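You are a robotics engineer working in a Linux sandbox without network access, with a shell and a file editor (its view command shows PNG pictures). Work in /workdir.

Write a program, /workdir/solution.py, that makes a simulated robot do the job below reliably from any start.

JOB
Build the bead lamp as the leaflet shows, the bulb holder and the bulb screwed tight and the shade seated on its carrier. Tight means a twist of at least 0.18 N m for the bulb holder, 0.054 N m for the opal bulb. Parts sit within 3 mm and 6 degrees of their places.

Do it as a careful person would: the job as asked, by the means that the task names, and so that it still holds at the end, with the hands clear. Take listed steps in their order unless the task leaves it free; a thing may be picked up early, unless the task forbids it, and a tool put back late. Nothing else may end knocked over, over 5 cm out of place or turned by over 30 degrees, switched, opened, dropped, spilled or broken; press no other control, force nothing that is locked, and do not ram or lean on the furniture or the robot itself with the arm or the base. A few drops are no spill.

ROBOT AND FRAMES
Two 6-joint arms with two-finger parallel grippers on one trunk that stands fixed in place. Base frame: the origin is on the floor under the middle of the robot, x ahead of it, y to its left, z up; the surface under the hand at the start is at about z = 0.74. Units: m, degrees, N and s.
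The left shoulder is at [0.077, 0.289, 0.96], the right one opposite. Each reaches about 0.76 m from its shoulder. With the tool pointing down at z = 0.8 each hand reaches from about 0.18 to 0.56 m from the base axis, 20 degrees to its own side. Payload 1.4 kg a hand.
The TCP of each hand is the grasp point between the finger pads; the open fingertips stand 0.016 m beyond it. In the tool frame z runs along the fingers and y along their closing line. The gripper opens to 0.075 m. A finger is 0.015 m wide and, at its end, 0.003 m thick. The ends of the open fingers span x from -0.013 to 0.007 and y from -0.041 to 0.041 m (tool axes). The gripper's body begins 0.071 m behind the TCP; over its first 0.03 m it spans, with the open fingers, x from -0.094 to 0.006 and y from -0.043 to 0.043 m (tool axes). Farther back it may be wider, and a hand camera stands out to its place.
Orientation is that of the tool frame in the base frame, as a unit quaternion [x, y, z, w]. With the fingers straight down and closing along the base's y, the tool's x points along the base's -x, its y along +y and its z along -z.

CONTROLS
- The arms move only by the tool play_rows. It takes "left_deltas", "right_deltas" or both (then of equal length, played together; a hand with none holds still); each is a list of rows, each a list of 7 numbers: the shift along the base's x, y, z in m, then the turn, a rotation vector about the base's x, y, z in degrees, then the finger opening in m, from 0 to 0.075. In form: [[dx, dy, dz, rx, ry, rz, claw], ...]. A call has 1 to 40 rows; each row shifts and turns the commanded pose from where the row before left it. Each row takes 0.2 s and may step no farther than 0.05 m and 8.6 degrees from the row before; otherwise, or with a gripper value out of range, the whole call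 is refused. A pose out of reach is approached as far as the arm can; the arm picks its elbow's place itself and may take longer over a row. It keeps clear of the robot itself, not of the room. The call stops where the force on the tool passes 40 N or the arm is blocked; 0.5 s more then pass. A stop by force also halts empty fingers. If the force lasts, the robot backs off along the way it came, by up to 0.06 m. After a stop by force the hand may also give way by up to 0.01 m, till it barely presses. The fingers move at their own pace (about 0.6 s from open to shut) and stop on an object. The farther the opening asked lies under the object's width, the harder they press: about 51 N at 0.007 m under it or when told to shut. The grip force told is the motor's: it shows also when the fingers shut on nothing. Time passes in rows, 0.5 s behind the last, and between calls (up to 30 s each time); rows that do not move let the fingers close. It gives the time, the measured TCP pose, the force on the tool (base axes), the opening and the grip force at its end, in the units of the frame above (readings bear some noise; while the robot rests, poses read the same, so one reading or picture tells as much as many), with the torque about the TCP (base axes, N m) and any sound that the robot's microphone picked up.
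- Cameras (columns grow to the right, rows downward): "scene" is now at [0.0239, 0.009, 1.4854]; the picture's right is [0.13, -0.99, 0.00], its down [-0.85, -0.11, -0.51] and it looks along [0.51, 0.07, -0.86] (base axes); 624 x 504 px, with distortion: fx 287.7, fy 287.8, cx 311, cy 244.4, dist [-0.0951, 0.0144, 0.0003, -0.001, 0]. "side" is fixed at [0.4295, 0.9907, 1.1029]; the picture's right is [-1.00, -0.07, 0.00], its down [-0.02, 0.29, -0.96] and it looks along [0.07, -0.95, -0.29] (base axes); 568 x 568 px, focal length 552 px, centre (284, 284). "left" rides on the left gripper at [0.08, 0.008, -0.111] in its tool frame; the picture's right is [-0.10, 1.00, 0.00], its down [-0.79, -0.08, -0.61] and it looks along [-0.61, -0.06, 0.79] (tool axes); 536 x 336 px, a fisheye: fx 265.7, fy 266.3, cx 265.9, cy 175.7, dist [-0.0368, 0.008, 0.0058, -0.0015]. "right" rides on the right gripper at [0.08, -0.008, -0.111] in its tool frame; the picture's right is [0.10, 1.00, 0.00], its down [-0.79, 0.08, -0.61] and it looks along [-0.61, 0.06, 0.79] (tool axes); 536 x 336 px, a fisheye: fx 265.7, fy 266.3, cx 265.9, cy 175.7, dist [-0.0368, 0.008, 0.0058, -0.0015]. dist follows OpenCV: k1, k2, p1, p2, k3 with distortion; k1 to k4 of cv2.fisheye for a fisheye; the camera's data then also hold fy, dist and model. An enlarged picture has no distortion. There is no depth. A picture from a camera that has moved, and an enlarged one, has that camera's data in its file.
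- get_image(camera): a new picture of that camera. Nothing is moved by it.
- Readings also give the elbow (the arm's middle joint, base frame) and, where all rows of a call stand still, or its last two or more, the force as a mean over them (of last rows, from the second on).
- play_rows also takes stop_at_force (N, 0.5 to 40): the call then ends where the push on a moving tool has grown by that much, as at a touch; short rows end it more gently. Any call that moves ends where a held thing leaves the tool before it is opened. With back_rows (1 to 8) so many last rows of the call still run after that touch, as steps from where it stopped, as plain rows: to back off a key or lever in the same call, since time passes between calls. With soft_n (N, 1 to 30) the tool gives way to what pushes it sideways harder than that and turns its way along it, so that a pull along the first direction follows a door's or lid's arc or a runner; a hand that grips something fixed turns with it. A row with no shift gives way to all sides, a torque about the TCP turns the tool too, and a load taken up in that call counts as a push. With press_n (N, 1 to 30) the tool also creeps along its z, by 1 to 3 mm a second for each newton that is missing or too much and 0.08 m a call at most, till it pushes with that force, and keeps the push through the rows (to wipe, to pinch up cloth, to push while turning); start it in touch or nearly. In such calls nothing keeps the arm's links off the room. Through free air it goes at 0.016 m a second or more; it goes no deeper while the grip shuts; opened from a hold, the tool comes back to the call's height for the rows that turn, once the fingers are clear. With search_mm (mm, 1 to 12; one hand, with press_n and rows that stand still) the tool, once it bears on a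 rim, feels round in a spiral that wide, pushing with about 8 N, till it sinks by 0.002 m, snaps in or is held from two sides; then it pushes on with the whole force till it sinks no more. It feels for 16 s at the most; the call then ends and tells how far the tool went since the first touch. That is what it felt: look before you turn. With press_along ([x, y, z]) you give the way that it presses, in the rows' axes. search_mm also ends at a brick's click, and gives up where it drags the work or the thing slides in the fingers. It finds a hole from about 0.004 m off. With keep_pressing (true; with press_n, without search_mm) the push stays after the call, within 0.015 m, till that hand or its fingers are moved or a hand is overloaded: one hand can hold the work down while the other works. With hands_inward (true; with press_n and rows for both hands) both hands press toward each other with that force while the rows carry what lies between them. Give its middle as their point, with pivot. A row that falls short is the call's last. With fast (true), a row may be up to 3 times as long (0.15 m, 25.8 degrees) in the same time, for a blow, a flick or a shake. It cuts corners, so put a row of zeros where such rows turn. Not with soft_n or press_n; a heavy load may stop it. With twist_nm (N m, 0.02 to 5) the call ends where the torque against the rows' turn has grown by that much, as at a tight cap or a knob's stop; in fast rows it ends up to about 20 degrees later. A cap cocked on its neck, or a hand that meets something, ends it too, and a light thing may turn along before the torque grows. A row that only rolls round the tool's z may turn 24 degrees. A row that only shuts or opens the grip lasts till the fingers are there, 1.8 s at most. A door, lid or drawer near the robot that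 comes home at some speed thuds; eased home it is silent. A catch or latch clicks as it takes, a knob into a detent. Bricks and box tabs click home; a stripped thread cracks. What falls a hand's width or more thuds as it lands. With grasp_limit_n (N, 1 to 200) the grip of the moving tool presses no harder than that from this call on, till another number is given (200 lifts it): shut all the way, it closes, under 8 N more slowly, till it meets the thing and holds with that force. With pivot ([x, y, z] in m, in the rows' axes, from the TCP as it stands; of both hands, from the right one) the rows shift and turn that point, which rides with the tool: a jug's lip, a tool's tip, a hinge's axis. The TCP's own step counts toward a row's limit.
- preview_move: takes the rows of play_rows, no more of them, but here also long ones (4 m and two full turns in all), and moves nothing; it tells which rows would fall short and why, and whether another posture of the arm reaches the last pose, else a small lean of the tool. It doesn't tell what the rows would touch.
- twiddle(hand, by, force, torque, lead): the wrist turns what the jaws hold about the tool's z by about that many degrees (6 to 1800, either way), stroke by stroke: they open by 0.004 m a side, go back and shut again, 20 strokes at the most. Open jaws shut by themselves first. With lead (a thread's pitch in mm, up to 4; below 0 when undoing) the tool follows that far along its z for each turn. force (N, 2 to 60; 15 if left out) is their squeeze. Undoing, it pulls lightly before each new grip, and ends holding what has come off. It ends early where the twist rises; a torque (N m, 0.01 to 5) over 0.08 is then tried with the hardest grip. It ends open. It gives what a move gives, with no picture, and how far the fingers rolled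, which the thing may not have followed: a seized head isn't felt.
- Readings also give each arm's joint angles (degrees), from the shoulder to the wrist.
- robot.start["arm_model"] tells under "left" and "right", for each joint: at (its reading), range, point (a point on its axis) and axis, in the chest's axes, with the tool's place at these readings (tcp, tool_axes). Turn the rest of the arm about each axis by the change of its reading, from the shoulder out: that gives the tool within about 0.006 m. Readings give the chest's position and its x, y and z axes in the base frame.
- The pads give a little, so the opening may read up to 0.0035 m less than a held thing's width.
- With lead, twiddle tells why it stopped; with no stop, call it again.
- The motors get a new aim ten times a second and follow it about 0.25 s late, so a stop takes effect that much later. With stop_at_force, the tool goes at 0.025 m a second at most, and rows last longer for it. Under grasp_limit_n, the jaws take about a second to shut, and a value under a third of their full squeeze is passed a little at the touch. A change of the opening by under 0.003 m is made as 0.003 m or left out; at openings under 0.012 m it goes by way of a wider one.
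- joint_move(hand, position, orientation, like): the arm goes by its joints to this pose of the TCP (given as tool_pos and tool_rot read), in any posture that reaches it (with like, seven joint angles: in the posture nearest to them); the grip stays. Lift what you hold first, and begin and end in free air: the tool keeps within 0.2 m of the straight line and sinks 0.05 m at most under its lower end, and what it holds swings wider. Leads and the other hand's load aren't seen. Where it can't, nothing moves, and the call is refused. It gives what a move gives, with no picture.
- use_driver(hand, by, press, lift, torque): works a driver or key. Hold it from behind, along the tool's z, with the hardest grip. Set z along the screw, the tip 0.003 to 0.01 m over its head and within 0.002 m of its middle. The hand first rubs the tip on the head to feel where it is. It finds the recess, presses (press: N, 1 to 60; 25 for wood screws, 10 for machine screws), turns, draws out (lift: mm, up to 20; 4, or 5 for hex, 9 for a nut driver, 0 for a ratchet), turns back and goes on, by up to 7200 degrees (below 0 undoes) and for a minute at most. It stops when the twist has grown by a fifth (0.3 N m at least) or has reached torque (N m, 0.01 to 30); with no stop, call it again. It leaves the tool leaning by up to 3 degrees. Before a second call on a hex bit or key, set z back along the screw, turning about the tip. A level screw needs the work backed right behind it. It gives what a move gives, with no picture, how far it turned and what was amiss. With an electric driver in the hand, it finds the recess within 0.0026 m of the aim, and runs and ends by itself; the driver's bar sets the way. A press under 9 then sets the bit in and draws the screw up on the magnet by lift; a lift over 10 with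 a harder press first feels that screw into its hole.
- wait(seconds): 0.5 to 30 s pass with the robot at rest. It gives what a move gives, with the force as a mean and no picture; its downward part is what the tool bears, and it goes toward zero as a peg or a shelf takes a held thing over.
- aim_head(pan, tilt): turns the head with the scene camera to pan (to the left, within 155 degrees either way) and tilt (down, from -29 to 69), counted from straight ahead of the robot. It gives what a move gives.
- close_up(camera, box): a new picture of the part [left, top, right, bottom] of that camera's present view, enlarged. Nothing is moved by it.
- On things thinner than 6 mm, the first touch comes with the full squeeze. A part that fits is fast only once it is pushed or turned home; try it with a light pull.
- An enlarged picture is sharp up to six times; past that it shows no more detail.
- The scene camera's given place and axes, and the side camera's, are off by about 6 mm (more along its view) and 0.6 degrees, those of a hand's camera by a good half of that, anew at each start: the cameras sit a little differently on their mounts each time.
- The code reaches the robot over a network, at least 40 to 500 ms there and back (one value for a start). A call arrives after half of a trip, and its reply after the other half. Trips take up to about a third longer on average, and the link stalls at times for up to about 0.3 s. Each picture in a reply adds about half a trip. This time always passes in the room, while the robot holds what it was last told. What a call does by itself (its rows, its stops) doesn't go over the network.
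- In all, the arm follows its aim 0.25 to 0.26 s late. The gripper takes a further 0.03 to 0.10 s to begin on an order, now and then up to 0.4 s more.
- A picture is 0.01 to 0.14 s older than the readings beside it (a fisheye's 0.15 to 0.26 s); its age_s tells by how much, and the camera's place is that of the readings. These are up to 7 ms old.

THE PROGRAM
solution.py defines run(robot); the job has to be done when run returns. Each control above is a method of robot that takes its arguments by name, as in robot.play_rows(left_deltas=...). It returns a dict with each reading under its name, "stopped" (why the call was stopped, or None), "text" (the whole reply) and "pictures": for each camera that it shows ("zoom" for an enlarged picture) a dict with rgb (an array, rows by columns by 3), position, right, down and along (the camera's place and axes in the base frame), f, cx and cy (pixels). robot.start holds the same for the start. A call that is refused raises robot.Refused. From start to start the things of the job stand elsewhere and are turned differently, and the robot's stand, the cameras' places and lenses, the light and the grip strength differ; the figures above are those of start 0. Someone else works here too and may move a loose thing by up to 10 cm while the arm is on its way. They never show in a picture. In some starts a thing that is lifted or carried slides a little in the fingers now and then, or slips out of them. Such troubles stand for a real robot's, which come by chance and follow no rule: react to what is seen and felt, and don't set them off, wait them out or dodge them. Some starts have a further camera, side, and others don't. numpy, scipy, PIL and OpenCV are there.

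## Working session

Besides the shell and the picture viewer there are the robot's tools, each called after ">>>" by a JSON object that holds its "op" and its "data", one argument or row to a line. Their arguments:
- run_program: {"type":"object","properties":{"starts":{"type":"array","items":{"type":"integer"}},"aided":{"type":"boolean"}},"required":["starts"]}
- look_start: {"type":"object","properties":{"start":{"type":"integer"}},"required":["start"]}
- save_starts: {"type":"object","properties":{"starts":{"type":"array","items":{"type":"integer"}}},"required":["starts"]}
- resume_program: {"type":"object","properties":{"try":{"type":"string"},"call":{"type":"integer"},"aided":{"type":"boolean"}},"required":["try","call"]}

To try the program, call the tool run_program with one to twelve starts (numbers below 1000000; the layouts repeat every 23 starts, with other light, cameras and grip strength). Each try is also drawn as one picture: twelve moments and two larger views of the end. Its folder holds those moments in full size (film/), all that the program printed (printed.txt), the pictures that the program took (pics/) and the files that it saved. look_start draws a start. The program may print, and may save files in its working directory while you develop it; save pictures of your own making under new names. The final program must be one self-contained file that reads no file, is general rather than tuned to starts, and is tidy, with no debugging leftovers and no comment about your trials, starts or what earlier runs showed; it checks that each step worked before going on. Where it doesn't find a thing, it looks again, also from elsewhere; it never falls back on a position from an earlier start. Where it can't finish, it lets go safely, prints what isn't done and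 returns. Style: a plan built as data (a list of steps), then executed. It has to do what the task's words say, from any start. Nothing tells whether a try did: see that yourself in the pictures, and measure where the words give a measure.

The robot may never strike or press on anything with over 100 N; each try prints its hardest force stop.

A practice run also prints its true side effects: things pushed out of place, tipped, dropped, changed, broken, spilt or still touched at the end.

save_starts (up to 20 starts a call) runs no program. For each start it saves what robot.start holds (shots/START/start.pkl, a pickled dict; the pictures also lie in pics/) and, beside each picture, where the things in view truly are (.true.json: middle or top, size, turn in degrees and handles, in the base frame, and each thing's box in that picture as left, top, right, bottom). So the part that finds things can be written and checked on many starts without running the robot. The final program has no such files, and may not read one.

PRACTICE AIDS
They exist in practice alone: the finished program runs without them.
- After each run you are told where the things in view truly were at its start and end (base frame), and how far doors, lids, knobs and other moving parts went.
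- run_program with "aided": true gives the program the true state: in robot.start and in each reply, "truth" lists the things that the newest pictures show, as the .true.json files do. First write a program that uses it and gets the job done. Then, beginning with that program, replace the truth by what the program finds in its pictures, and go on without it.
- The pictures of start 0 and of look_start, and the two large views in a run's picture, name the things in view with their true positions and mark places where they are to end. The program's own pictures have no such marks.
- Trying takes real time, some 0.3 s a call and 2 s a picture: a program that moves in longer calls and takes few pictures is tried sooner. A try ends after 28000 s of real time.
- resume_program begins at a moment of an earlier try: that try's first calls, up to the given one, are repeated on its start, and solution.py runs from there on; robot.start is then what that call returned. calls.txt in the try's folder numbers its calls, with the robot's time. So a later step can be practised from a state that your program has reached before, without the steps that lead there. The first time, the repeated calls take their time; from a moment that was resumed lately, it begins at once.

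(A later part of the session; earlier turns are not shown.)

```bash
cd /workdir; ls; wc -l src/*.py; cat src/a_geom.py src/b_view.py src/c_shapes.py
```

```text
exp
log.txt
pics
runs
shots
solution.py
src
start0
tools
view
    88 src/a_geom.py
   100 src/b_view.py
   172 src/c_shapes.py
   194 src/d_fit.py
   319 src/e_arm.py
   144 src/f_room.py
   181 src/g_look.py
   231 src/h_scene.py
   114 src/i_grasp.py
   140 src/j_plan.py
   156 src/k_skills.py
   150 src/l_mount.py
    89 src/m_screw.py
   132 src/n_run.py
  2210 total
import copy
import itertools
import math
from functools import cache, cached_property
import numpy as np
import cv2
from scipy import ndimage
from scipy.spatial import ConvexHull
from scipy.spatial.transform import Rotation

X, Y, UP = np.eye(3)
TABLE = 0.74


def unit(v):
    v = np.asarray(v, float)
    return v / np.maximum(np.linalg.norm(v, axis=-1, keepdims=True), 1e-12)


def rot(v):
    """Rotation matrices of rotation vectors (radians)."""
    v = np.asarray(v, float)
    return Rotation.from_rotvec(v.reshape(-1, 3)).as_matrix().reshape(v.shape + (3,))


def about(axis, angles):
    return rot(np.multiply.outer(angles, axis))


def rotvec(R):
    return Rotation.from_matrix(R.reshape(-1, 3, 3)).as_rotvec().reshape(R.shape[:-1])


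def pose(R=np.eye(3), p=np.zeros(3)):
    T = np.zeros(np.broadcast_shapes(np.shape(R)[:-2], np.shape(p)[:-1]) + (4, 4))
    T[..., :3, :3], T[..., :3, 3], T[..., 3, 3] = R, p, 1
    return T


def inv(T):
    R = np.swapaxes(T[..., :3, :3], -1, -2)
    return pose(R, -(R @ T[..., :3, 3:])[..., 0])


def apply(T, points):
    if T.ndim == 2:
        return np.asarray(points) @ T[:3, :3].T + T[:3, 3]
    return np.asarray(points) @ np.swapaxes(T[..., :3, :3], -1, -2) + T[..., None, :3, 3]


def shifted(T, shift):
    return pose(p=shift) @ T


def backed(T, by):
    return T @ pose(p=-by * UP)


def turned(T, R, point):
    """T turned by R about a point."""
    return pose(R, point - R @ point) @ T


def gap(A, B):
    """The shift and the turn that lead from pose A to pose B."""
    return np.r_[B[:3, 3] - A[:3, 3], rotvec(B[:3, :3] @ A[:3, :3].T)]


def line(A, B, count):
    """Poses on the straight way from A to B."""
    way = np.outer(np.linspace(0, 1, count), gap(A, B))
    return pose(rot(way[:, 3:]) @ A[:3, :3], A[:3, 3] + way[:, :3])


def angle(a, b):
    return math.degrees(math.acos(np.clip(unit(a) @ unit(b), -1, 1)))


def turn_onto(a, b):
    """The least rotation that takes direction a to b."""
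    axis = np.cross(a, b)
    if np.linalg.norm(axis) < 1e-9:
        axis = np.cross(a, [0.6, 0.8, 0.0])
    return rot(unit(axis) * math.radians(angle(a, b)))


class Trouble(Exception):
    """A step did not go as planned."""
from a_geom import *


# Log RGB to tones: brightness, red over green, green over blue.
TONES = np.array([[1 / 3, 2, 0], [1 / 3, -2, 2], [1 / 3, 0, -2]], np.float32)
EDGE = 0.025
# The range of each colour's tones, counted from the table's, just inside its outline.
COLOURS = {
    "brass": ((-1.1, 0.3, 0.7), (0.1, 0.8, 1.7)),
    "foot": ((-1.1, 0.42, 0.35), (0.0, 0.75, 0.85)),
    "blue": ((-1.0, -1.0, -1.4), (0.0, -0.22, -0.5)),
    "cream": ((-0.4, -0.08, -0.05), (0.6, 0.12, 0.22)),
    "red": ((-1.1, 0.5, -0.15), (-0.1, 1.6, 0.22)),
    "green": ((-1.0, -0.95, 0.05), (0.1, -0.28, 0.45)),
    "rope": ((-1.0, 0.18, 0.28), (-0.1, 0.42, 0.6)),
    "walnut": ((-1.3, 0.2, 0.15), (-0.35, 0.48, 0.45)),
    "black": ((-1.7, -0.08, -0.2), (-0.7, 0.15, 0.12)),
    "opal": ((-0.4, -0.15, -0.32), (0.7, 0.05, 0.03)),
    "glass": ((-1.5, -0.15, -0.32), (0.7, 0.14, 0.16)),
    "steel": ((-0.9, -0.1, -0.15), (0.1, 0.15, 0.15)),
    "hole": ((-2.5, -1.5, -1.5), (-0.4, 2.0, 1.5)),
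    "robot": ((-2.0, -0.3, -0.55), (-0.6, 0.08, 0.0)),
}
# How far (m) gloss or a rough surface can move the edge that shows from the true outline.
BLUR = {"blue": 0.0016, "red": 0.001, "green": 0.0008, "rope": 0.0006}


def likeness(tones, colour):
    """How well tones suit a colour, from 0 to 1."""
    low, high = np.float32(COLOURS[colour])
    excess = np.maximum(np.maximum(low - tones, tones - high), 0) / np.float32([0.25, 0.12, 0.16])
    return np.exp(-0.5 * (excess ** 2).sum(-1))


class View:
    """A picture together with its camera. T maps camera axes to the world."""

    def __init__(self, picture, name="scene"):
        self.name = name
        self.rgb = np.ascontiguousarray(picture["rgb"], np.uint8)
        self.height, self.width = self.rgb.shape[:2]
        R = np.array([picture["right"], picture["down"], picture["along"]], float).T
        self.T = pose(Rotation.from_matrix(R).as_matrix(), picture["position"])
        self.f = float(picture["f"])
        self.focal = np.array([self.f, picture.get("fy", self.f)], float)
        self.centre = np.array([picture["cx"], picture["cy"]], float) - 0.5
        self.model = picture.get("model") if "dist" in picture else None
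        self.dist = np.array(picture.get("dist", []), float)
        self.image = cv2.GaussianBlur(self.rgb.astype(np.float32), (0, 0), 0.6) + 12
        self.table, self.maps = np.zeros(3, np.float32), {}

    def tones(self, colours):
        """Colours of this picture as tones, counted from the table's."""
        return np.log(colours) @ TONES - self.table

    def pixels(self, Pc):
        """Pixels of points given in the camera's axes."""
        xy = Pc[..., :2] / np.maximum(Pc[..., 2:], 1e-3)
        if self.model == "fisheye":
            r = np.maximum(np.linalg.norm(Pc[..., :2], axis=-1, keepdims=True), 1e-9)
            t = np.minimum(np.arctan2(r, Pc[..., 2:]), 1.5)
            xy = Pc[..., :2] / r * t * np.polyval(np.r_[self.dist[::-1], 1.0], t * t)
        elif self.model:
            k1, k2, p1, p2, k3 = self.dist
            x, y = xy[..., 0], xy[..., 1]
            r2 = np.minimum(x * x + y * y, 4.0)
            s = 1 + r2 * (k1 + r2 * (k2 + r2 * k3))
            xy = np.stack([x * s + 2 * p1 * x * y + p2 * (r2 + 2 * x * x),
                           y * s + 2 * p2 * x * y + p1 * (r2 + 2 * y * y)], -1)
        return xy * self.focal + self.centre

    def project(self, P):
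        return self.pixels(apply(inv(self.T), P))

    def inside(self, uv, margin=0.0):
        return ((uv[..., 0] >= margin) & (uv[..., 0] <= self.width - 1 - margin)
                & (uv[..., 1] >= margin) & (uv[..., 1] <= self.height - 1 - margin))

    def cut(self, points, margin):
        """The part of this view that shows the points."""
        uv, size = self.project(points), np.array([self.width, self.height])
        low = np.clip(uv.min(0) - margin, 0, size - 16).astype(int)
        high = np.clip(uv.max(0) + margin, low + 16, size).astype(int)
        part = copy.copy(self)
        part.image = self.image[low[1]:high[1], low[0]:high[0]]
        part.centre, (part.width, part.height), part.maps = self.centre - low, high - low, {}
        return part

    def map(self, shrink, kind):
        """The shrunk picture's "tones", their slopes "x" and "y", or their likeness to a colour."""
        if (shrink, kind) not in self.maps:
            if kind == "tones":
                small = cv2.resize(self.image, None, fx=1 / shrink, fy=1 / shrink, interpolation=cv2.INTER_AREA)
                result = self.tones(cv2.GaussianBlur(small, (0, 0), 0.9))
            elif kind in ("x", "y"):
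                result = cv2.Sobel(self.map(shrink, "tones"), -1, int(kind == "x"), int(kind == "y"), scale=0.125)
            else:
                result = likeness(self.map(shrink, "tones"), kind).astype(np.float32)
            self.maps[shrink, kind] = result
        return self.maps[shrink, kind]
from b_view import *


class Piece:
    """A convex piece of a thing, or (with facing) a flat mark on one such as a hole."""

    def __init__(self, points, colour, coarse=None, facing=None):
        self.points, self.colour, self.facing = np.asarray(points, float), colour, facing
        self.middle = (self.points.min(0) + self.points.max(0)) / 2
        self.radius = np.linalg.norm(self.points - self.middle, axis=1).max()
        if facing is None:
            self.hull = ConvexHull(self.points if coarse is None else coarse)
            self.planes = np.unique(self.hull.equations.round(5), axis=0)

    def moved(self, T):
        coarse = apply(T, self.hull.points) if self.facing is None else None
        return Piece(apply(T, self.points), self.colour, coarse, None if self.facing is None else T[:3, :3] @ self.facing)

    def dots(self):
        """Points spread evenly over its surface."""
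        corners = self.hull.points[self.hull.simplices]
        dense = np.vstack([(corners * t + np.roll(corners, 1, 1) * (1 - t)).reshape(-1, 3) for t in np.arange(8) / 8])
        apart, chosen = np.linalg.norm(dense - self.middle, axis=1) + 1, []
        while apart.max() > max(0.008, 0.2 * self.radius):
            chosen.append(dense[apart.argmax()])
            apart = np.minimum(apart, np.linalg.norm(dense - chosen[-1], axis=1))
        return np.array(chosen)

    def hides(self, eye, points, margin):
        """Which of the points this piece, grown by margin, hides from the eye."""
        n, d = self.planes[:, :3], self.planes[:, 3] - margin
        rays = points - eye
        speed = rays @ n.T
        t = -(n @ eye + d) / np.where(np.abs(speed) < 1e-12, 1e-12, speed)
        enter = np.where(speed < 0, t, 0.0).max(1)
        leave = np.where(speed >= 0, t, 1.0).min(1)
        return enter < np.minimum(leave, 1.0)


def rings(profile, count):
    a = np.arange(count) * 2 * np.pi / count
    return np.array([[r * c, r * s, z] for r, z in profile
                     for c, s in zip(np.cos(a), np.sin(a))]) / 1000


def lathe(profile, colour):
    """A turned piece from (radius, height) pairs in mm."""
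    few = list(profile[::max(1, len(profile) // 7)]) + [profile[-1]]
    return Piece(rings(profile, 72), colour, rings(few, 16))


def disc(radius, z, colour, facing=1):
    return Piece(rings([(radius, z)], 72), colour, facing=np.array([0.0, 0.0, facing]))


def prism(outline, low, high, colour, turn=0.0):
    """An (x, z) outline in mm drawn out along y, then turned about z by degrees."""
    points = np.array([[x, y, z] for x, z in outline for y in (low, high)]) / 1000
    return Piece(points @ rot(UP * np.radians(turn)).T, colour)


def oval(radius, half, z, power, count=33):
    a = np.linspace(-np.pi / 2, np.pi / 2, count)
    r, h = np.abs(np.cos(a)), np.abs(np.sin(a))
    s = (r ** power + h ** power) ** (-1 / power)
    return list(zip(np.maximum(radius * r * s, 0.01), z + half * np.sin(a) * s))


class Thing:
    """A rigid thing: its pieces, its pose T, and how unsure (m) its place is."""

    def __init__(self, name, pieces, T=None):
        self.name, self.pieces, self.doubt = name, pieces, 0.003
        self.T = np.eye(4) if T is None else T.copy()
        corners = np.vstack([p.points for p in pieces])
        self.middle = (corners.min(0) + corners.max(0)) / 2
        self.radius = np.linalg.norm(corners - self.middle, axis=1).max()

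    @cached_property
    def dots(self):
        return np.vstack([piece.dots() for piece in self.pieces if piece.facing is None])

    def distance(self, points, far=0.06):
        """How far the points lie outside it, up to far."""
        local = apply(inv(self.T), points)
        result = np.full(len(local), far)
        for piece in self.pieces:
            if piece.facing is None:
                near = ((local - piece.middle) ** 2).sum(1) < (piece.radius + far) ** 2
                if near.any():
                    outside = (local[near] @ piece.planes[:, :3].T + piece.planes[:, 3]).max(1)
                    result[near] = np.minimum(result[near], outside)
        return result

    def hides(self, eye, points, margin):
        eye, points = (apply(inv(self.T), p) for p in (eye, points))
        return np.any([piece.hides(eye, points, margin) for piece in self.pieces if piece.facing is None], 0)

    @property
    def centre(self):
        return apply(self.T, self.middle)

    @property
    def axis(self):
        return self.T[:3, 2]

    @property
    def level(self):
        return self.T[2, 3] - TABLE

    def at(self, z):
        """The point of its axis at this height (m) over its lower end."""
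        return self.T[:3, 3] + z * self.T[:3, 2]


def straightened(thing, axis, point):
    """A thing's pose with its lower end at the point and its axis turned, the least it can, to this one."""
    return pose(turn_onto(thing.axis, axis) @ thing.T[:3, :3], point)


def grounded(thing, T):
    """A thing's pose T, raised or lowered till it touches the table."""
    return shifted(T, (TABLE - min(apply(T, piece.points)[:, 2].min() for piece in thing.pieces)) * UP)


def bead(colour, radius, height):
    t = np.sin(np.linspace(-np.pi / 2, np.pi / 2, 29))
    r = (radius - 0.2) * (0.75 - 0.14 * t * t + 0.25 * np.sqrt(1 - np.abs(t) ** 4.7))
    return [lathe(list(zip(r, height / 2 * (1 + t))), colour),
            disc(5.45, height - 1.5, "hole"), disc(5.45, 1.5, "hole", -1)]


def carrier():
    pieces = [lathe([(13, 0), (13, 14.4), (12.3, 15.1)], "brass"), disc(5.3, 14.9, "hole")]
    for turn in (0, 90, 180, 270):
        pieces += [prism([(10, 0), (82.8, 0), (82.8, 2.6), (10, 2.6)], -3.9, 3.9, "brass", turn),
                   prism([(79.8, 2.6), (82.8, 0), (87, 12.6), (84, 13.1)], -3.9, 3.9, "brass", turn)]
    return pieces


BEADS = ("blue", "cream", "red", "green")
GLOBE = 0.0475
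# Each part stands on its z = 0, with z along its axis.
SHAPES = {
    "foot": [lathe([(64.8, 0), (65.8, 1), (65.8, 17), (64.3, 18.5), (8, 22)], "foot"),
             lathe([(4.85, 22), (4.85, 169), (3.9, 170)], "brass")],
    "blue": bead("blue", 29, 38),
    "cream": bead("cream", 26, 33),
    "red": bead("red", 23, 29),
    "green": bead("green", 20, 24),
    "carrier": carrier(),
    "holder": [lathe([(10.3, 0), (13.3, 5.9), (13.3, 12.2)], "brass"), lathe([(13.1, 12.2), (13.1, 42)], "black"),
               disc(5.3, 0.9, "hole", -1), disc(7.25, 40.3, "hole")],
    "bulb": [lathe(oval(22.4, 22.4, 1000 * GLOBE, 2), "glass"), lathe([(7, 16.8), (8.9, 19.8), (12.4, 31)], "glass"),
             lathe([(3.5, 0), (6.7, 3), (6.7, 16.8)], "steel")],
    "shade": [lathe([(77.2, 0), (78.3, 2), (26.7, 116.4)], "rope"),
              lathe([(24, 116.4), (26.7, 130), (24.7, 132)], "rope"), disc(22.6, 132, "hole")],
    "block": [prism([(-30, 0), (30, 0), (30, 22), (-30, 22)], -30, 30, "walnut"), disc(7.5, 22, "hole")],
}
# Heights (m) of a part's lower end over the table: where it meets the lamp,
# the highest at which it may be let go, and where it ends up.
LEVELS = {
    "blue": (0.17, 0.14, 0.022),
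    "cream": (0.17, 0.14, 0.06),
    "red": (0.17, 0.14, 0.093),
    "green": (0.17, 0.14, 0.122),
    "carrier": (0.17, 0.148, 0.146),
    "holder": (0.17, 0.166, 0.162),
    "bulb": (0.204, 0.195, 0.187),
    "shade": (0.257, 0.1486, 0.1486),
}
SCREWED = ("holder", "bulb")
```

```bash
cd /workdir; cat src/d_fit.py src/g_look.py
```

```text
from c_shapes import *


def outline(view, thing, others=(), spacing=5.0, most=90):
    """Visible edge points of a thing: world points, pixels, outward normals, colour names."""
    M = inv(view.T) @ thing.T
    eye = inv(M)[:3, 3]
    found = []
    for piece in thing.pieces:
        if piece.colour is None or piece.facing is not None and piece.facing @ unit(eye - piece.middle) < 0.2:
            continue
        Pc = apply(M, piece.points)
        if Pc[:, 2].min() < 0.012:
            continue
        ring = cv2.convexHull((1000 * Pc[:, :2] / Pc[:, 2:]).astype(np.float32), returnPoints=False)[:, 0]
        ring = np.r_[ring, ring[0]]
        uv = view.pixels(Pc[ring])
        length = np.r_[0, np.cumsum(np.linalg.norm(np.diff(uv, axis=0), axis=1) + 1e-9)]
        count = int(np.clip(length[-1] / spacing, 8, most))
        s = (np.arange(count) + 0.37) * length[-1] / count
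        P, before, after = (np.stack([np.interp(s + d, length, piece.points[ring, k], period=length[-1])
                                      for k in range(3)], 1) for d in (0, -1.5, 1.5))
        tangent = view.pixels(apply(M, after)) - view.pixels(apply(M, before))
        normal = tangent[:, ::-1] * [1, -1] / (np.linalg.norm(tangent, axis=1, keepdims=True) + 1e-9)
        keep = view.inside(view.pixels(apply(M, P)), 4)
        for other in thing.pieces:
            if other is not piece and other.facing is None:
                mark = piece.facing is not None
                keep &= ~other.hides(eye, P + 0.002 * piece.facing if mark else P, -0.0001 if mark else 0.0004)
        found.append((P[keep], normal[keep], np.full(keep.sum(), piece.colour, object)))
    if not found:
        return np.zeros((0, 3)), np.zeros((0, 2)), np.zeros((0, 2)), np.zeros(0, object)
    P, normal, colour = (np.concatenate(part) for part in zip(*found))
    P = apply(thing.T, P)
    keep = np.ones(len(P), bool)
    rays = P - view.T[:3, 3]
    rays /= np.linalg.norm(rays, axis=1, keepdims=True)
    for other in others:
        if other is thing:
            continue
        back = inv(other.T)
        for piece in other.pieces:
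            if piece.facing is None:
                towards = apply(other.T, piece.middle) - view.T[:3, 3]
                near = keep & (towards @ towards - (rays @ towards) ** 2 < (piece.radius + 0.004) ** 2)
                if near.any():
                    margin = 0.0015 if piece.colour in ("robot", None) else 0.0005
                    keep[near] = ~piece.hides(apply(back, view.T[:3, 3]), apply(back, P[near]), margin)
    return P[keep], view.project(P[keep]), normal[keep], colour[keep]


def sample(image, uv):
    uv = uv.astype(np.float32)
    flat = uv.reshape(len(uv), -1, 2)
    out = cv2.remap(image, flat[..., 0], flat[..., 1], cv2.INTER_LINEAR, borderMode=cv2.BORDER_REPLICATE)
    return out.reshape(uv.shape[:-1] + image.shape[2:])


def snap(view, uv, normal, colour, reach, inset):
    """For each edge point: the offset (px) of the likeliest edge along its normal, and its quality.

    The thing's own colour is looked for inset pixels inside the edge."""
    half = int(reach) + inset + 4
    s = np.arange(-half, half + 1.0)
    tangent = normal[:, ::-1] * [1, -1]
    line = uv[:, None] + s[None, :, None] * normal[:, None]
    colours = np.mean([sample(view.image, line + k * tangent[:, None]) for k in (-2, -1, 0, 1, 2)], 0)
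    slope = ndimage.gaussian_filter1d(colours, 1.0, axis=1, order=1)
    slope = slope / colours.mean(1, keepdims=True) @ TONES
    edge = np.where((colour == "hole")[:, None], slope[..., 0].clip(0), np.linalg.norm(slope, axis=2))
    within = view.tones(np.roll(ndimage.uniform_filter1d(colours, 3, axis=1), inset, axis=1))
    quality = edge / (edge + EDGE)
    for name in set(colour):
        quality[colour == name] *= likeness(within[colour == name], name)
    peak = (edge >= np.roll(edge, 1, 1)) & (edge > np.roll(edge, -1, 1)) & (np.abs(s) <= reach + 0.5)
    best = np.argmax(peak * quality * np.exp(-0.5 * (s / reach) ** 2), 1).clip(1, 2 * half - 1)
    rows = np.arange(len(uv))
    a, b, c = (edge[rows, best + k] for k in (-1, 0, 1))
    offset = s[best] + np.clip(0.5 * (a - c) / np.minimum(a - 2 * b + c, -1e-9), -0.5, 0.5)
    return offset, (peak * quality)[rows, best]


def slide(view, uv, normal, colour, reach):
    """The shift (px) of a whole outline that fits the picture best, and its score."""
    k = 1.5 ** max(0, math.ceil(math.log(reach / 20, 1.5)))
    n = int(reach / k) + 1
    size = (2 * n + 1, 2 * n + 1)
    total = np.zeros(size)
    step = max(1, len(uv) // 120)
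    for p, d, name in zip(((uv + 0.5) / k - 0.5)[::step], normal[::step], colour[::step]):
        ex, ey = (cv2.getRectSubPix(view.map(k, kind), size, tuple(p)) for kind in "xy")
        across, along = (np.linalg.norm(ex * a + ey * b, axis=2) for a, b in (d, (-d[1], d[0])))
        edge = np.maximum(across - along, 0)
        total += edge / (edge + EDGE) * cv2.getRectSubPix(view.map(k, name), size, tuple(p - 2 * d))
    total /= len(uv[::step])
    gy, gx = np.mgrid[-n:n + 1, -n:n + 1]
    i = np.argmax(total * (1 - 0.15 * (gx * gx + gy * gy) / n ** 2))
    return np.array([gx.flat[i], gy.flat[i]]) * k, total.flat[i]


class Free:
    """Views and things that may shift and turn together about a point, with this covariance."""

    def __init__(self, members, point, cov):
        self.members, self.point, self.cov = members, np.array(point, float), cov
        self.basis = np.linalg.cholesky(cov + 1e-14 * np.eye(6))
        self.x = np.zeros(6)

    def move(self, dx):
        self.x += dx
        step = self.basis @ dx
        for member in self.members:
            member.T = shifted(turned(member.T, rot(step[3:]), self.point), step[:3])
        self.point = self.point + step[:3]


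def spread(shift, turn, axes=np.eye(3)):
    """The covariance of a pose that is unsure by so many m and degrees along the axes."""
    basis = np.kron(np.eye(2), axes) * np.r_[np.broadcast_to(shift, 3), np.radians(np.broadcast_to(turn, 3))]
    return basis @ basis.T


def edge_rows(view, thing, frees, P, normal):
    """How the edge points move along their normals (px) with each freedom."""
    uv = view.project(P)
    g = np.stack([((view.project(P + 1e-5 * e) - uv) * normal).sum(1) for e in np.eye(3)], 1) / 1e-5
    rows = []
    for free in frees:
        sign = any(m is thing for m in free.members) - any(m is view for m in free.members)
        rows.append(sign * np.c_[g, np.cross(P - free.point, g)] @ free.basis)
    return np.hstack(rows), np.linalg.norm(g, axis=1)


def fit(pairs, frees, others=(), search=0.0, reaches=(0.004, 0.002, 0.001, 0.0006)):
    """Move the freedoms till each (view, thing) pair's outline lies on the picture's edges.

    With search (m), each outline is first slid to its best place that near. Gives for
    each pair the share of its outline that was met, and the number of its points."""
    for reach in ([search] if search else []) + list(reaches):
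        sliding = search and reach == search
        J, r, w, scale, spans = [], [], [], [], []
        for view, thing in pairs:
            P, uv, normal, colour = outline(view, thing, others)
            spans.append(len(P) if len(P) >= 8 else 0)
            if not spans[-1]:
                continue
            rows, gain = edge_rows(view, thing, frees, P, normal)
            gain = np.median(gain)
            blur = np.array([min(BLUR.get(name, 0.0) * gain, 2.5) for name in colour])
            if sliding:
                shift, score = slide(view, uv, normal, colour, reach * gain)
                offset, quality = normal @ shift, np.full(len(P), score)
                width = max(2.0, 0.15 * reach * gain)
            else:
                pixels = float(np.clip(reach * gain, 2.5, 40))
                offset, quality = snap(view, uv, normal, colour, pixels, max(3, int(0.0017 * gain)))
                offset += 0.5 * blur * (thing.name in BEADS)
                width = pixels / 3
            noise = np.hypot(math.hypot(0.35, 0.00012 * gain), 0.7 * blur) * max(1.0, math.sqrt(len(P) / 25))
            J.append(rows)
            r.append(offset)
            w.append(np.c_[quality, noise ** -2])
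            scale.append(np.hypot(width, blur))
        if not J:
            return [(0.0, 0)] * len(pairs)
        J, r, w, scale = np.vstack(J), np.concatenate(r), np.vstack(w), np.concatenate(scale)
        x = np.concatenate([free.x for free in frees])
        dx = np.zeros(len(x))
        for widen in (8, 4, 2, 1, 1, 0.7) if sliding else (2, 1, 1, 0.7):
            weight = w[:, 0] ** 2 * w[:, 1] / (1 + ((r - J @ dx) / (scale * widen)) ** 2) ** 2
            H = (J.T * weight) @ J + np.eye(len(x))
            dx = np.linalg.solve(H, (J.T * weight) @ r - x)
        cov = np.linalg.inv(H)
        for i, free in enumerate(frees):
            free.move(dx[6 * i:6 * i + 6])
            free.cov = free.basis @ cov[6 * i:6 * i + 6, 6 * i:6 * i + 6] @ free.basis.T
    met = (w[:, 0] > 0.3) & (np.abs(r - J @ dx) < np.maximum(1.2 * scale, 1.0))
    return [(float(part.mean()) if len(part) else 0.0, len(part)) for part in np.split(met, np.cumsum(spans)[:-1])]


def ranked(views, thing, poses, others, search, inertia=0.0):
    """The poses in the order of how well the thing's outline, slid by up to search (m), fits the views.

    With inertia, those that are turned least from its present pose are preferred."""
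    scores, trial = -inertia * np.linalg.norm(rotvec(poses[:, :3, :3] @ thing.T[:3, :3].T), axis=1), copy.copy(thing)
    others = [other for other in others if other is not thing]
    for view in views:
        gain = view.f / np.linalg.norm(apply(poses[0], thing.middle) - view.T[:3, 3])
        view = view.cut(apply(poses, thing.dots).reshape(-1, 3), 1.5 * search * gain + 12)
        for i, trial.T in enumerate(poses):
            P, uv, normal, colour = outline(view, trial, others, max(4.0, 0.003 * gain))
            if len(P) >= 10:
                scores[i] += (slide(view, uv, normal, colour, max(2.0, search * gain))[1] - 0.25) * len(P)
    return poses[np.argsort(-scores)]
from f_room import *


def table_tone(view, room, hiding):
    """The table's own tones in a picture, or None where too little of it shows."""
    x, y = np.meshgrid(np.arange(room.front + 0.02, 0.85, 0.015), np.arange(-0.47, 0.66, 0.015))
    P = np.c_[x.ravel(), y.ravel(), np.full(x.size, TABLE)]
    P = P[view.inside(view.project(P), 8) & (apply(inv(view.T), P)[:, 2] > 0.04)]
    for thing in hiding:
        P = P[~thing.hides(view.T[:3, 3], P, 0.006)]
    if len(P) < 25:
        return None
    tones = np.log(sample(view.image, view.project(P))) @ TONES
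    return np.median(tones[tones[:, 0] > np.percentile(tones[:, 0], 75) - 0.45], 0).astype(np.float32)


def zoom_of(robot, view, box):
    """A new, enlarged picture of a part of a view."""
    zoom = View(robot.close_up(camera=view.name, box=[int(v) for v in box])["pictures"]["zoom"], view.name)
    zoom.T = view.T.copy()
    u, v = np.meshgrid(np.linspace(8, zoom.width - 8, 30), np.linspace(8, zoom.height - 8, 30))
    here = np.c_[u.ravel(), v.ravel()]
    there = view.pixels(np.c_[(here - zoom.centre) / zoom.focal, np.ones(len(here))])
    both = view.inside(there, 2)
    change = np.log(sample(zoom.image, here[both]) / sample(view.image, there[both])) @ TONES
    zoom.table = (view.table + np.median(change, 0)).astype(np.float32)
    return zoom


def enlarge(robot, view, points):
    """An enlarged picture of that part of a view which shows the points, or None if it shows none."""
    uv = view.project(points)
    size = np.array([view.width, view.height])
    low, high = np.clip(uv.min(0), 0, size), np.clip(uv.max(0), 0, size)
    if (high - low).min() < 2:
        return None
    half = np.minimum(max(0.58 * (high - low).max(), 0.09 * view.width), size / 2)
    middle = np.clip((low + high) / 2, half, size - half)
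    return zoom_of(robot, view, np.r_[middle - half, middle + half])


def resting(members, doubt):
    """The freedom of things on the table whose place is known within doubt (m)."""
    thing = members[0]
    turn = min(12.0, math.degrees(doubt / 0.025)) if len(members) == 1 else 0.3
    if abs(thing.axis[2]) > 0.98:
        return Free(members, thing.T[:3, 3], spread([doubt, doubt, 0.0002], [0.03, 0.03, turn]))
    return Free(members, thing.centre, spread([doubt, doubt, 0.0006], [0.7, 0.7, turn]))


def fitted(thing):
    """The freedom of a part on the lamp against the foot."""
    turn = math.degrees(thing.doubt / 0.025)
    tilt = turn if thing.name in ("holder", "bulb", "shade") else turn / 8
    side = thing.doubt if thing.name == "shade" else 0.0003
    return Free([thing], thing.T[:3, 3], spread([side, side, thing.doubt - 0.0007], [tilt, tilt, turn]))


def gripped(thing, T, slip):
    """The freedom of a thing that may have slipped so far (m) in the fingers of a tool at T."""
    slip += 0.0003
    turns = 3000 * slip if thing.name == "bulb" else [0.8, 2500 * slip, 0.8]
    return Free([thing], T[:3, 3], spread([slip, 0.0006, slip], turns, T[:3, :3]))


class Eye:
    """New pictures from an arm's camera, with how the arm stood. close gives points to be enlarged."""

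    def __init__(self, room, arm, close=None):
        self.arm, self.hand, self.state = arm, arm.hand, (arm.motors, arm.sense)
        view = View(room.robot.get_image(camera=arm.side)["pictures"][arm.side], arm.side)
        view.T = arm.T @ arm.mount
        tone = table_tone(view, room, list(room.things.values()) + room.fixtures[1:] + [a.hand for a in room.arms])
        view.table = arm.tone = tone if tone is not None else view.table if arm.tone is None else arm.tone
        zoom = None if close is None else enlarge(room.robot, view, close)
        self.views = [view] if zoom is None else [view, zoom]
        self.prior, self.free = arm.model.doubt(*self.state), None

    def find_mount(self):
        """Measure how the camera sits against its own open fingers."""
        view = self.views[0]
        free = Free([view], view.T[:3, 3], spread(0.002, 0.2))
        if fit([(view, self.hand)], [free], search=0.008, reaches=(0.003, 0.002, 0.001))[0][0] > 0.35:
            self.arm.mount = inv(self.hand.T) @ view.T
        view.T = self.hand.T @ self.arm.mount

    def learn(self):
        """Correct the arm and its grip by where the pictures were found to be taken from."""
        if self.free is not None:
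            self.arm.model.learn(*self.state, self.hand.T, self.free.cov)
        if self.arm.held is not None:
            self.arm.grip = inv(self.hand.T) @ self.arm.held.T


def match(room, eyes, slip=0.0):
    """Move the cameras and the things in view till their outlines lie on the pictures' edges.

    slip (m) is how far a held thing may have moved in the fingers. Gives for each thing
    in view the share of its outline that was seen where it is now taken to be."""
    views = [view for eye in eyes for view in eye.views]
    hands = [eye.hand for eye in eyes] + [arm.hand for arm in room.arms if all(arm is not e.arm for e in eyes)]
    everything = list(room.things.values()) + hands + room.fixtures[1:]
    pairs = [(v, t) for v in views for t in room.things.values() if len(outline(v, t, everything)[0]) >= 10]
    before = [(member, member.T) for member in views + everything]
    shares = {}
    for _ in range(3):
        for member, T in before:
            member.T = T
        seen, frees = {thing for _, thing in pairs}, []
        doubts = [thing.doubt for thing in seen] + [slip]
        for eye in eyes:
            held = [] if eye.arm.held is None else [eye.arm.held]
            eye.free = Free(eye.views + [eye.hand] + held, eye.hand.T[:3, 3], eye.prior)
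            frees += [eye.free] + [gripped(thing, eye.hand.T, slip) for thing in held]
            doubts.append(math.sqrt(np.trace(eye.prior[:3, :3]) + 0.04 * np.trace(eye.prior[3:, 3:])))
        if not pairs:
            break
        lamp = [thing for thing in room.standing() if thing in room.lamp]
        frees += [resting([thing], thing.doubt) for thing in room.standing() if thing in seen and thing not in lamp]
        if seen.intersection(lamp):
            frees += [resting(lamp, lamp[0].doubt)] + [fitted(thing) for thing in lamp[1:] if thing in seen]
        search = min(2.5 * max(doubts), 0.04) if max(doubts) > 0.0028 else 0.0
        reaches = (0.008, 0.004, 0.002, 0.001) if search > 0.02 else (0.004, 0.002, 0.001, 0.0006)
        result = dict(zip(pairs, fit(pairs, frees, everything, search, reaches)))
        for thing in seen:
            met = np.array([value for pair, value in result.items() if pair[1] is thing])
            shares[thing] = float(met[:, 0] @ met[:, 1] / max(1, met[:, 1].sum()))
        kept = [pair for pair in pairs if shares[pair[1]] > 0.4]
        if len(kept) == len(pairs):
            break
        pairs = kept
    return shares, everything


def swings(T, point, axes, span, step):
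    """Pose T turned about a point by up to span degrees about each of the axes."""
    turns = itertools.product(np.radians(np.arange(-span, span + 1, step)), repeat=len(axes))
    R = rot(np.array(list(turns)) @ np.array(axes))
    return pose(R, point - R @ point) @ T


def guesses(room, thing):
    """Other poses that a thing may have, from slipping in the fingers or turning where it rests."""
    for arm in room.arms:
        if thing is arm.held:
            y = arm.T[:3, 1]
            if thing.name == "bulb":
                across = unit(np.cross(y, thing.axis))
                return swings(thing.T, thing.at(GLOBE), [across, np.cross(across, thing.axis)], 32, 8)
            return swings(thing.T, arm.T[:3, 3], [y], 36, 6)
    if thing.name == "carrier":
        return swings(thing.T, thing.at(0), [UP], 45, 3)
    if abs(thing.axis[2]) < 0.9:
        return swings(thing.T, thing.at(GLOBE) if thing.name == "bulb" else thing.centre, [UP], 48, 6)
    return thing.T[None]


def look(room, arms, sought=None, close=None, slip=0.0):
    """Look through the arms' cameras and correct the arms, what they hold and the things in view.

    The sought thing is tried in other poses too. Gives the shares as match does."""
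    room.square_up()
    eyes = [Eye(room, arm, close) for arm in arms]
    shares, everything = match(room, eyes, slip)
    if sought is not None and shares.get(sought, 1.0) < (0.93 if sought.name == "bulb" else 0.65):
        first = [(member, member.T) for member in everything + [v for eye in eyes for v in eye.views]]
        views = [eye.views[-1] for eye in eyes]
        sought.T = ranked(views, sought, guesses(room, sought), everything, 0.012, 6.0)[0]
        sought.doubt = 0.006
        again = match(room, eyes, max(slip, 0.005))[0]
        if again.get(sought, 0.0) > shares[sought]:
            shares = again
        else:
            for member, T in first:
                member.T = T
    for eye in eyes:
        eye.learn()
    for thing, share in shares.items():
        if share > 0.6 and min(np.linalg.norm(thing.centre - eye.views[0].T[:3, 3]) for eye in eyes) < 0.35:
            thing.doubt = 0.001
    return shares
```

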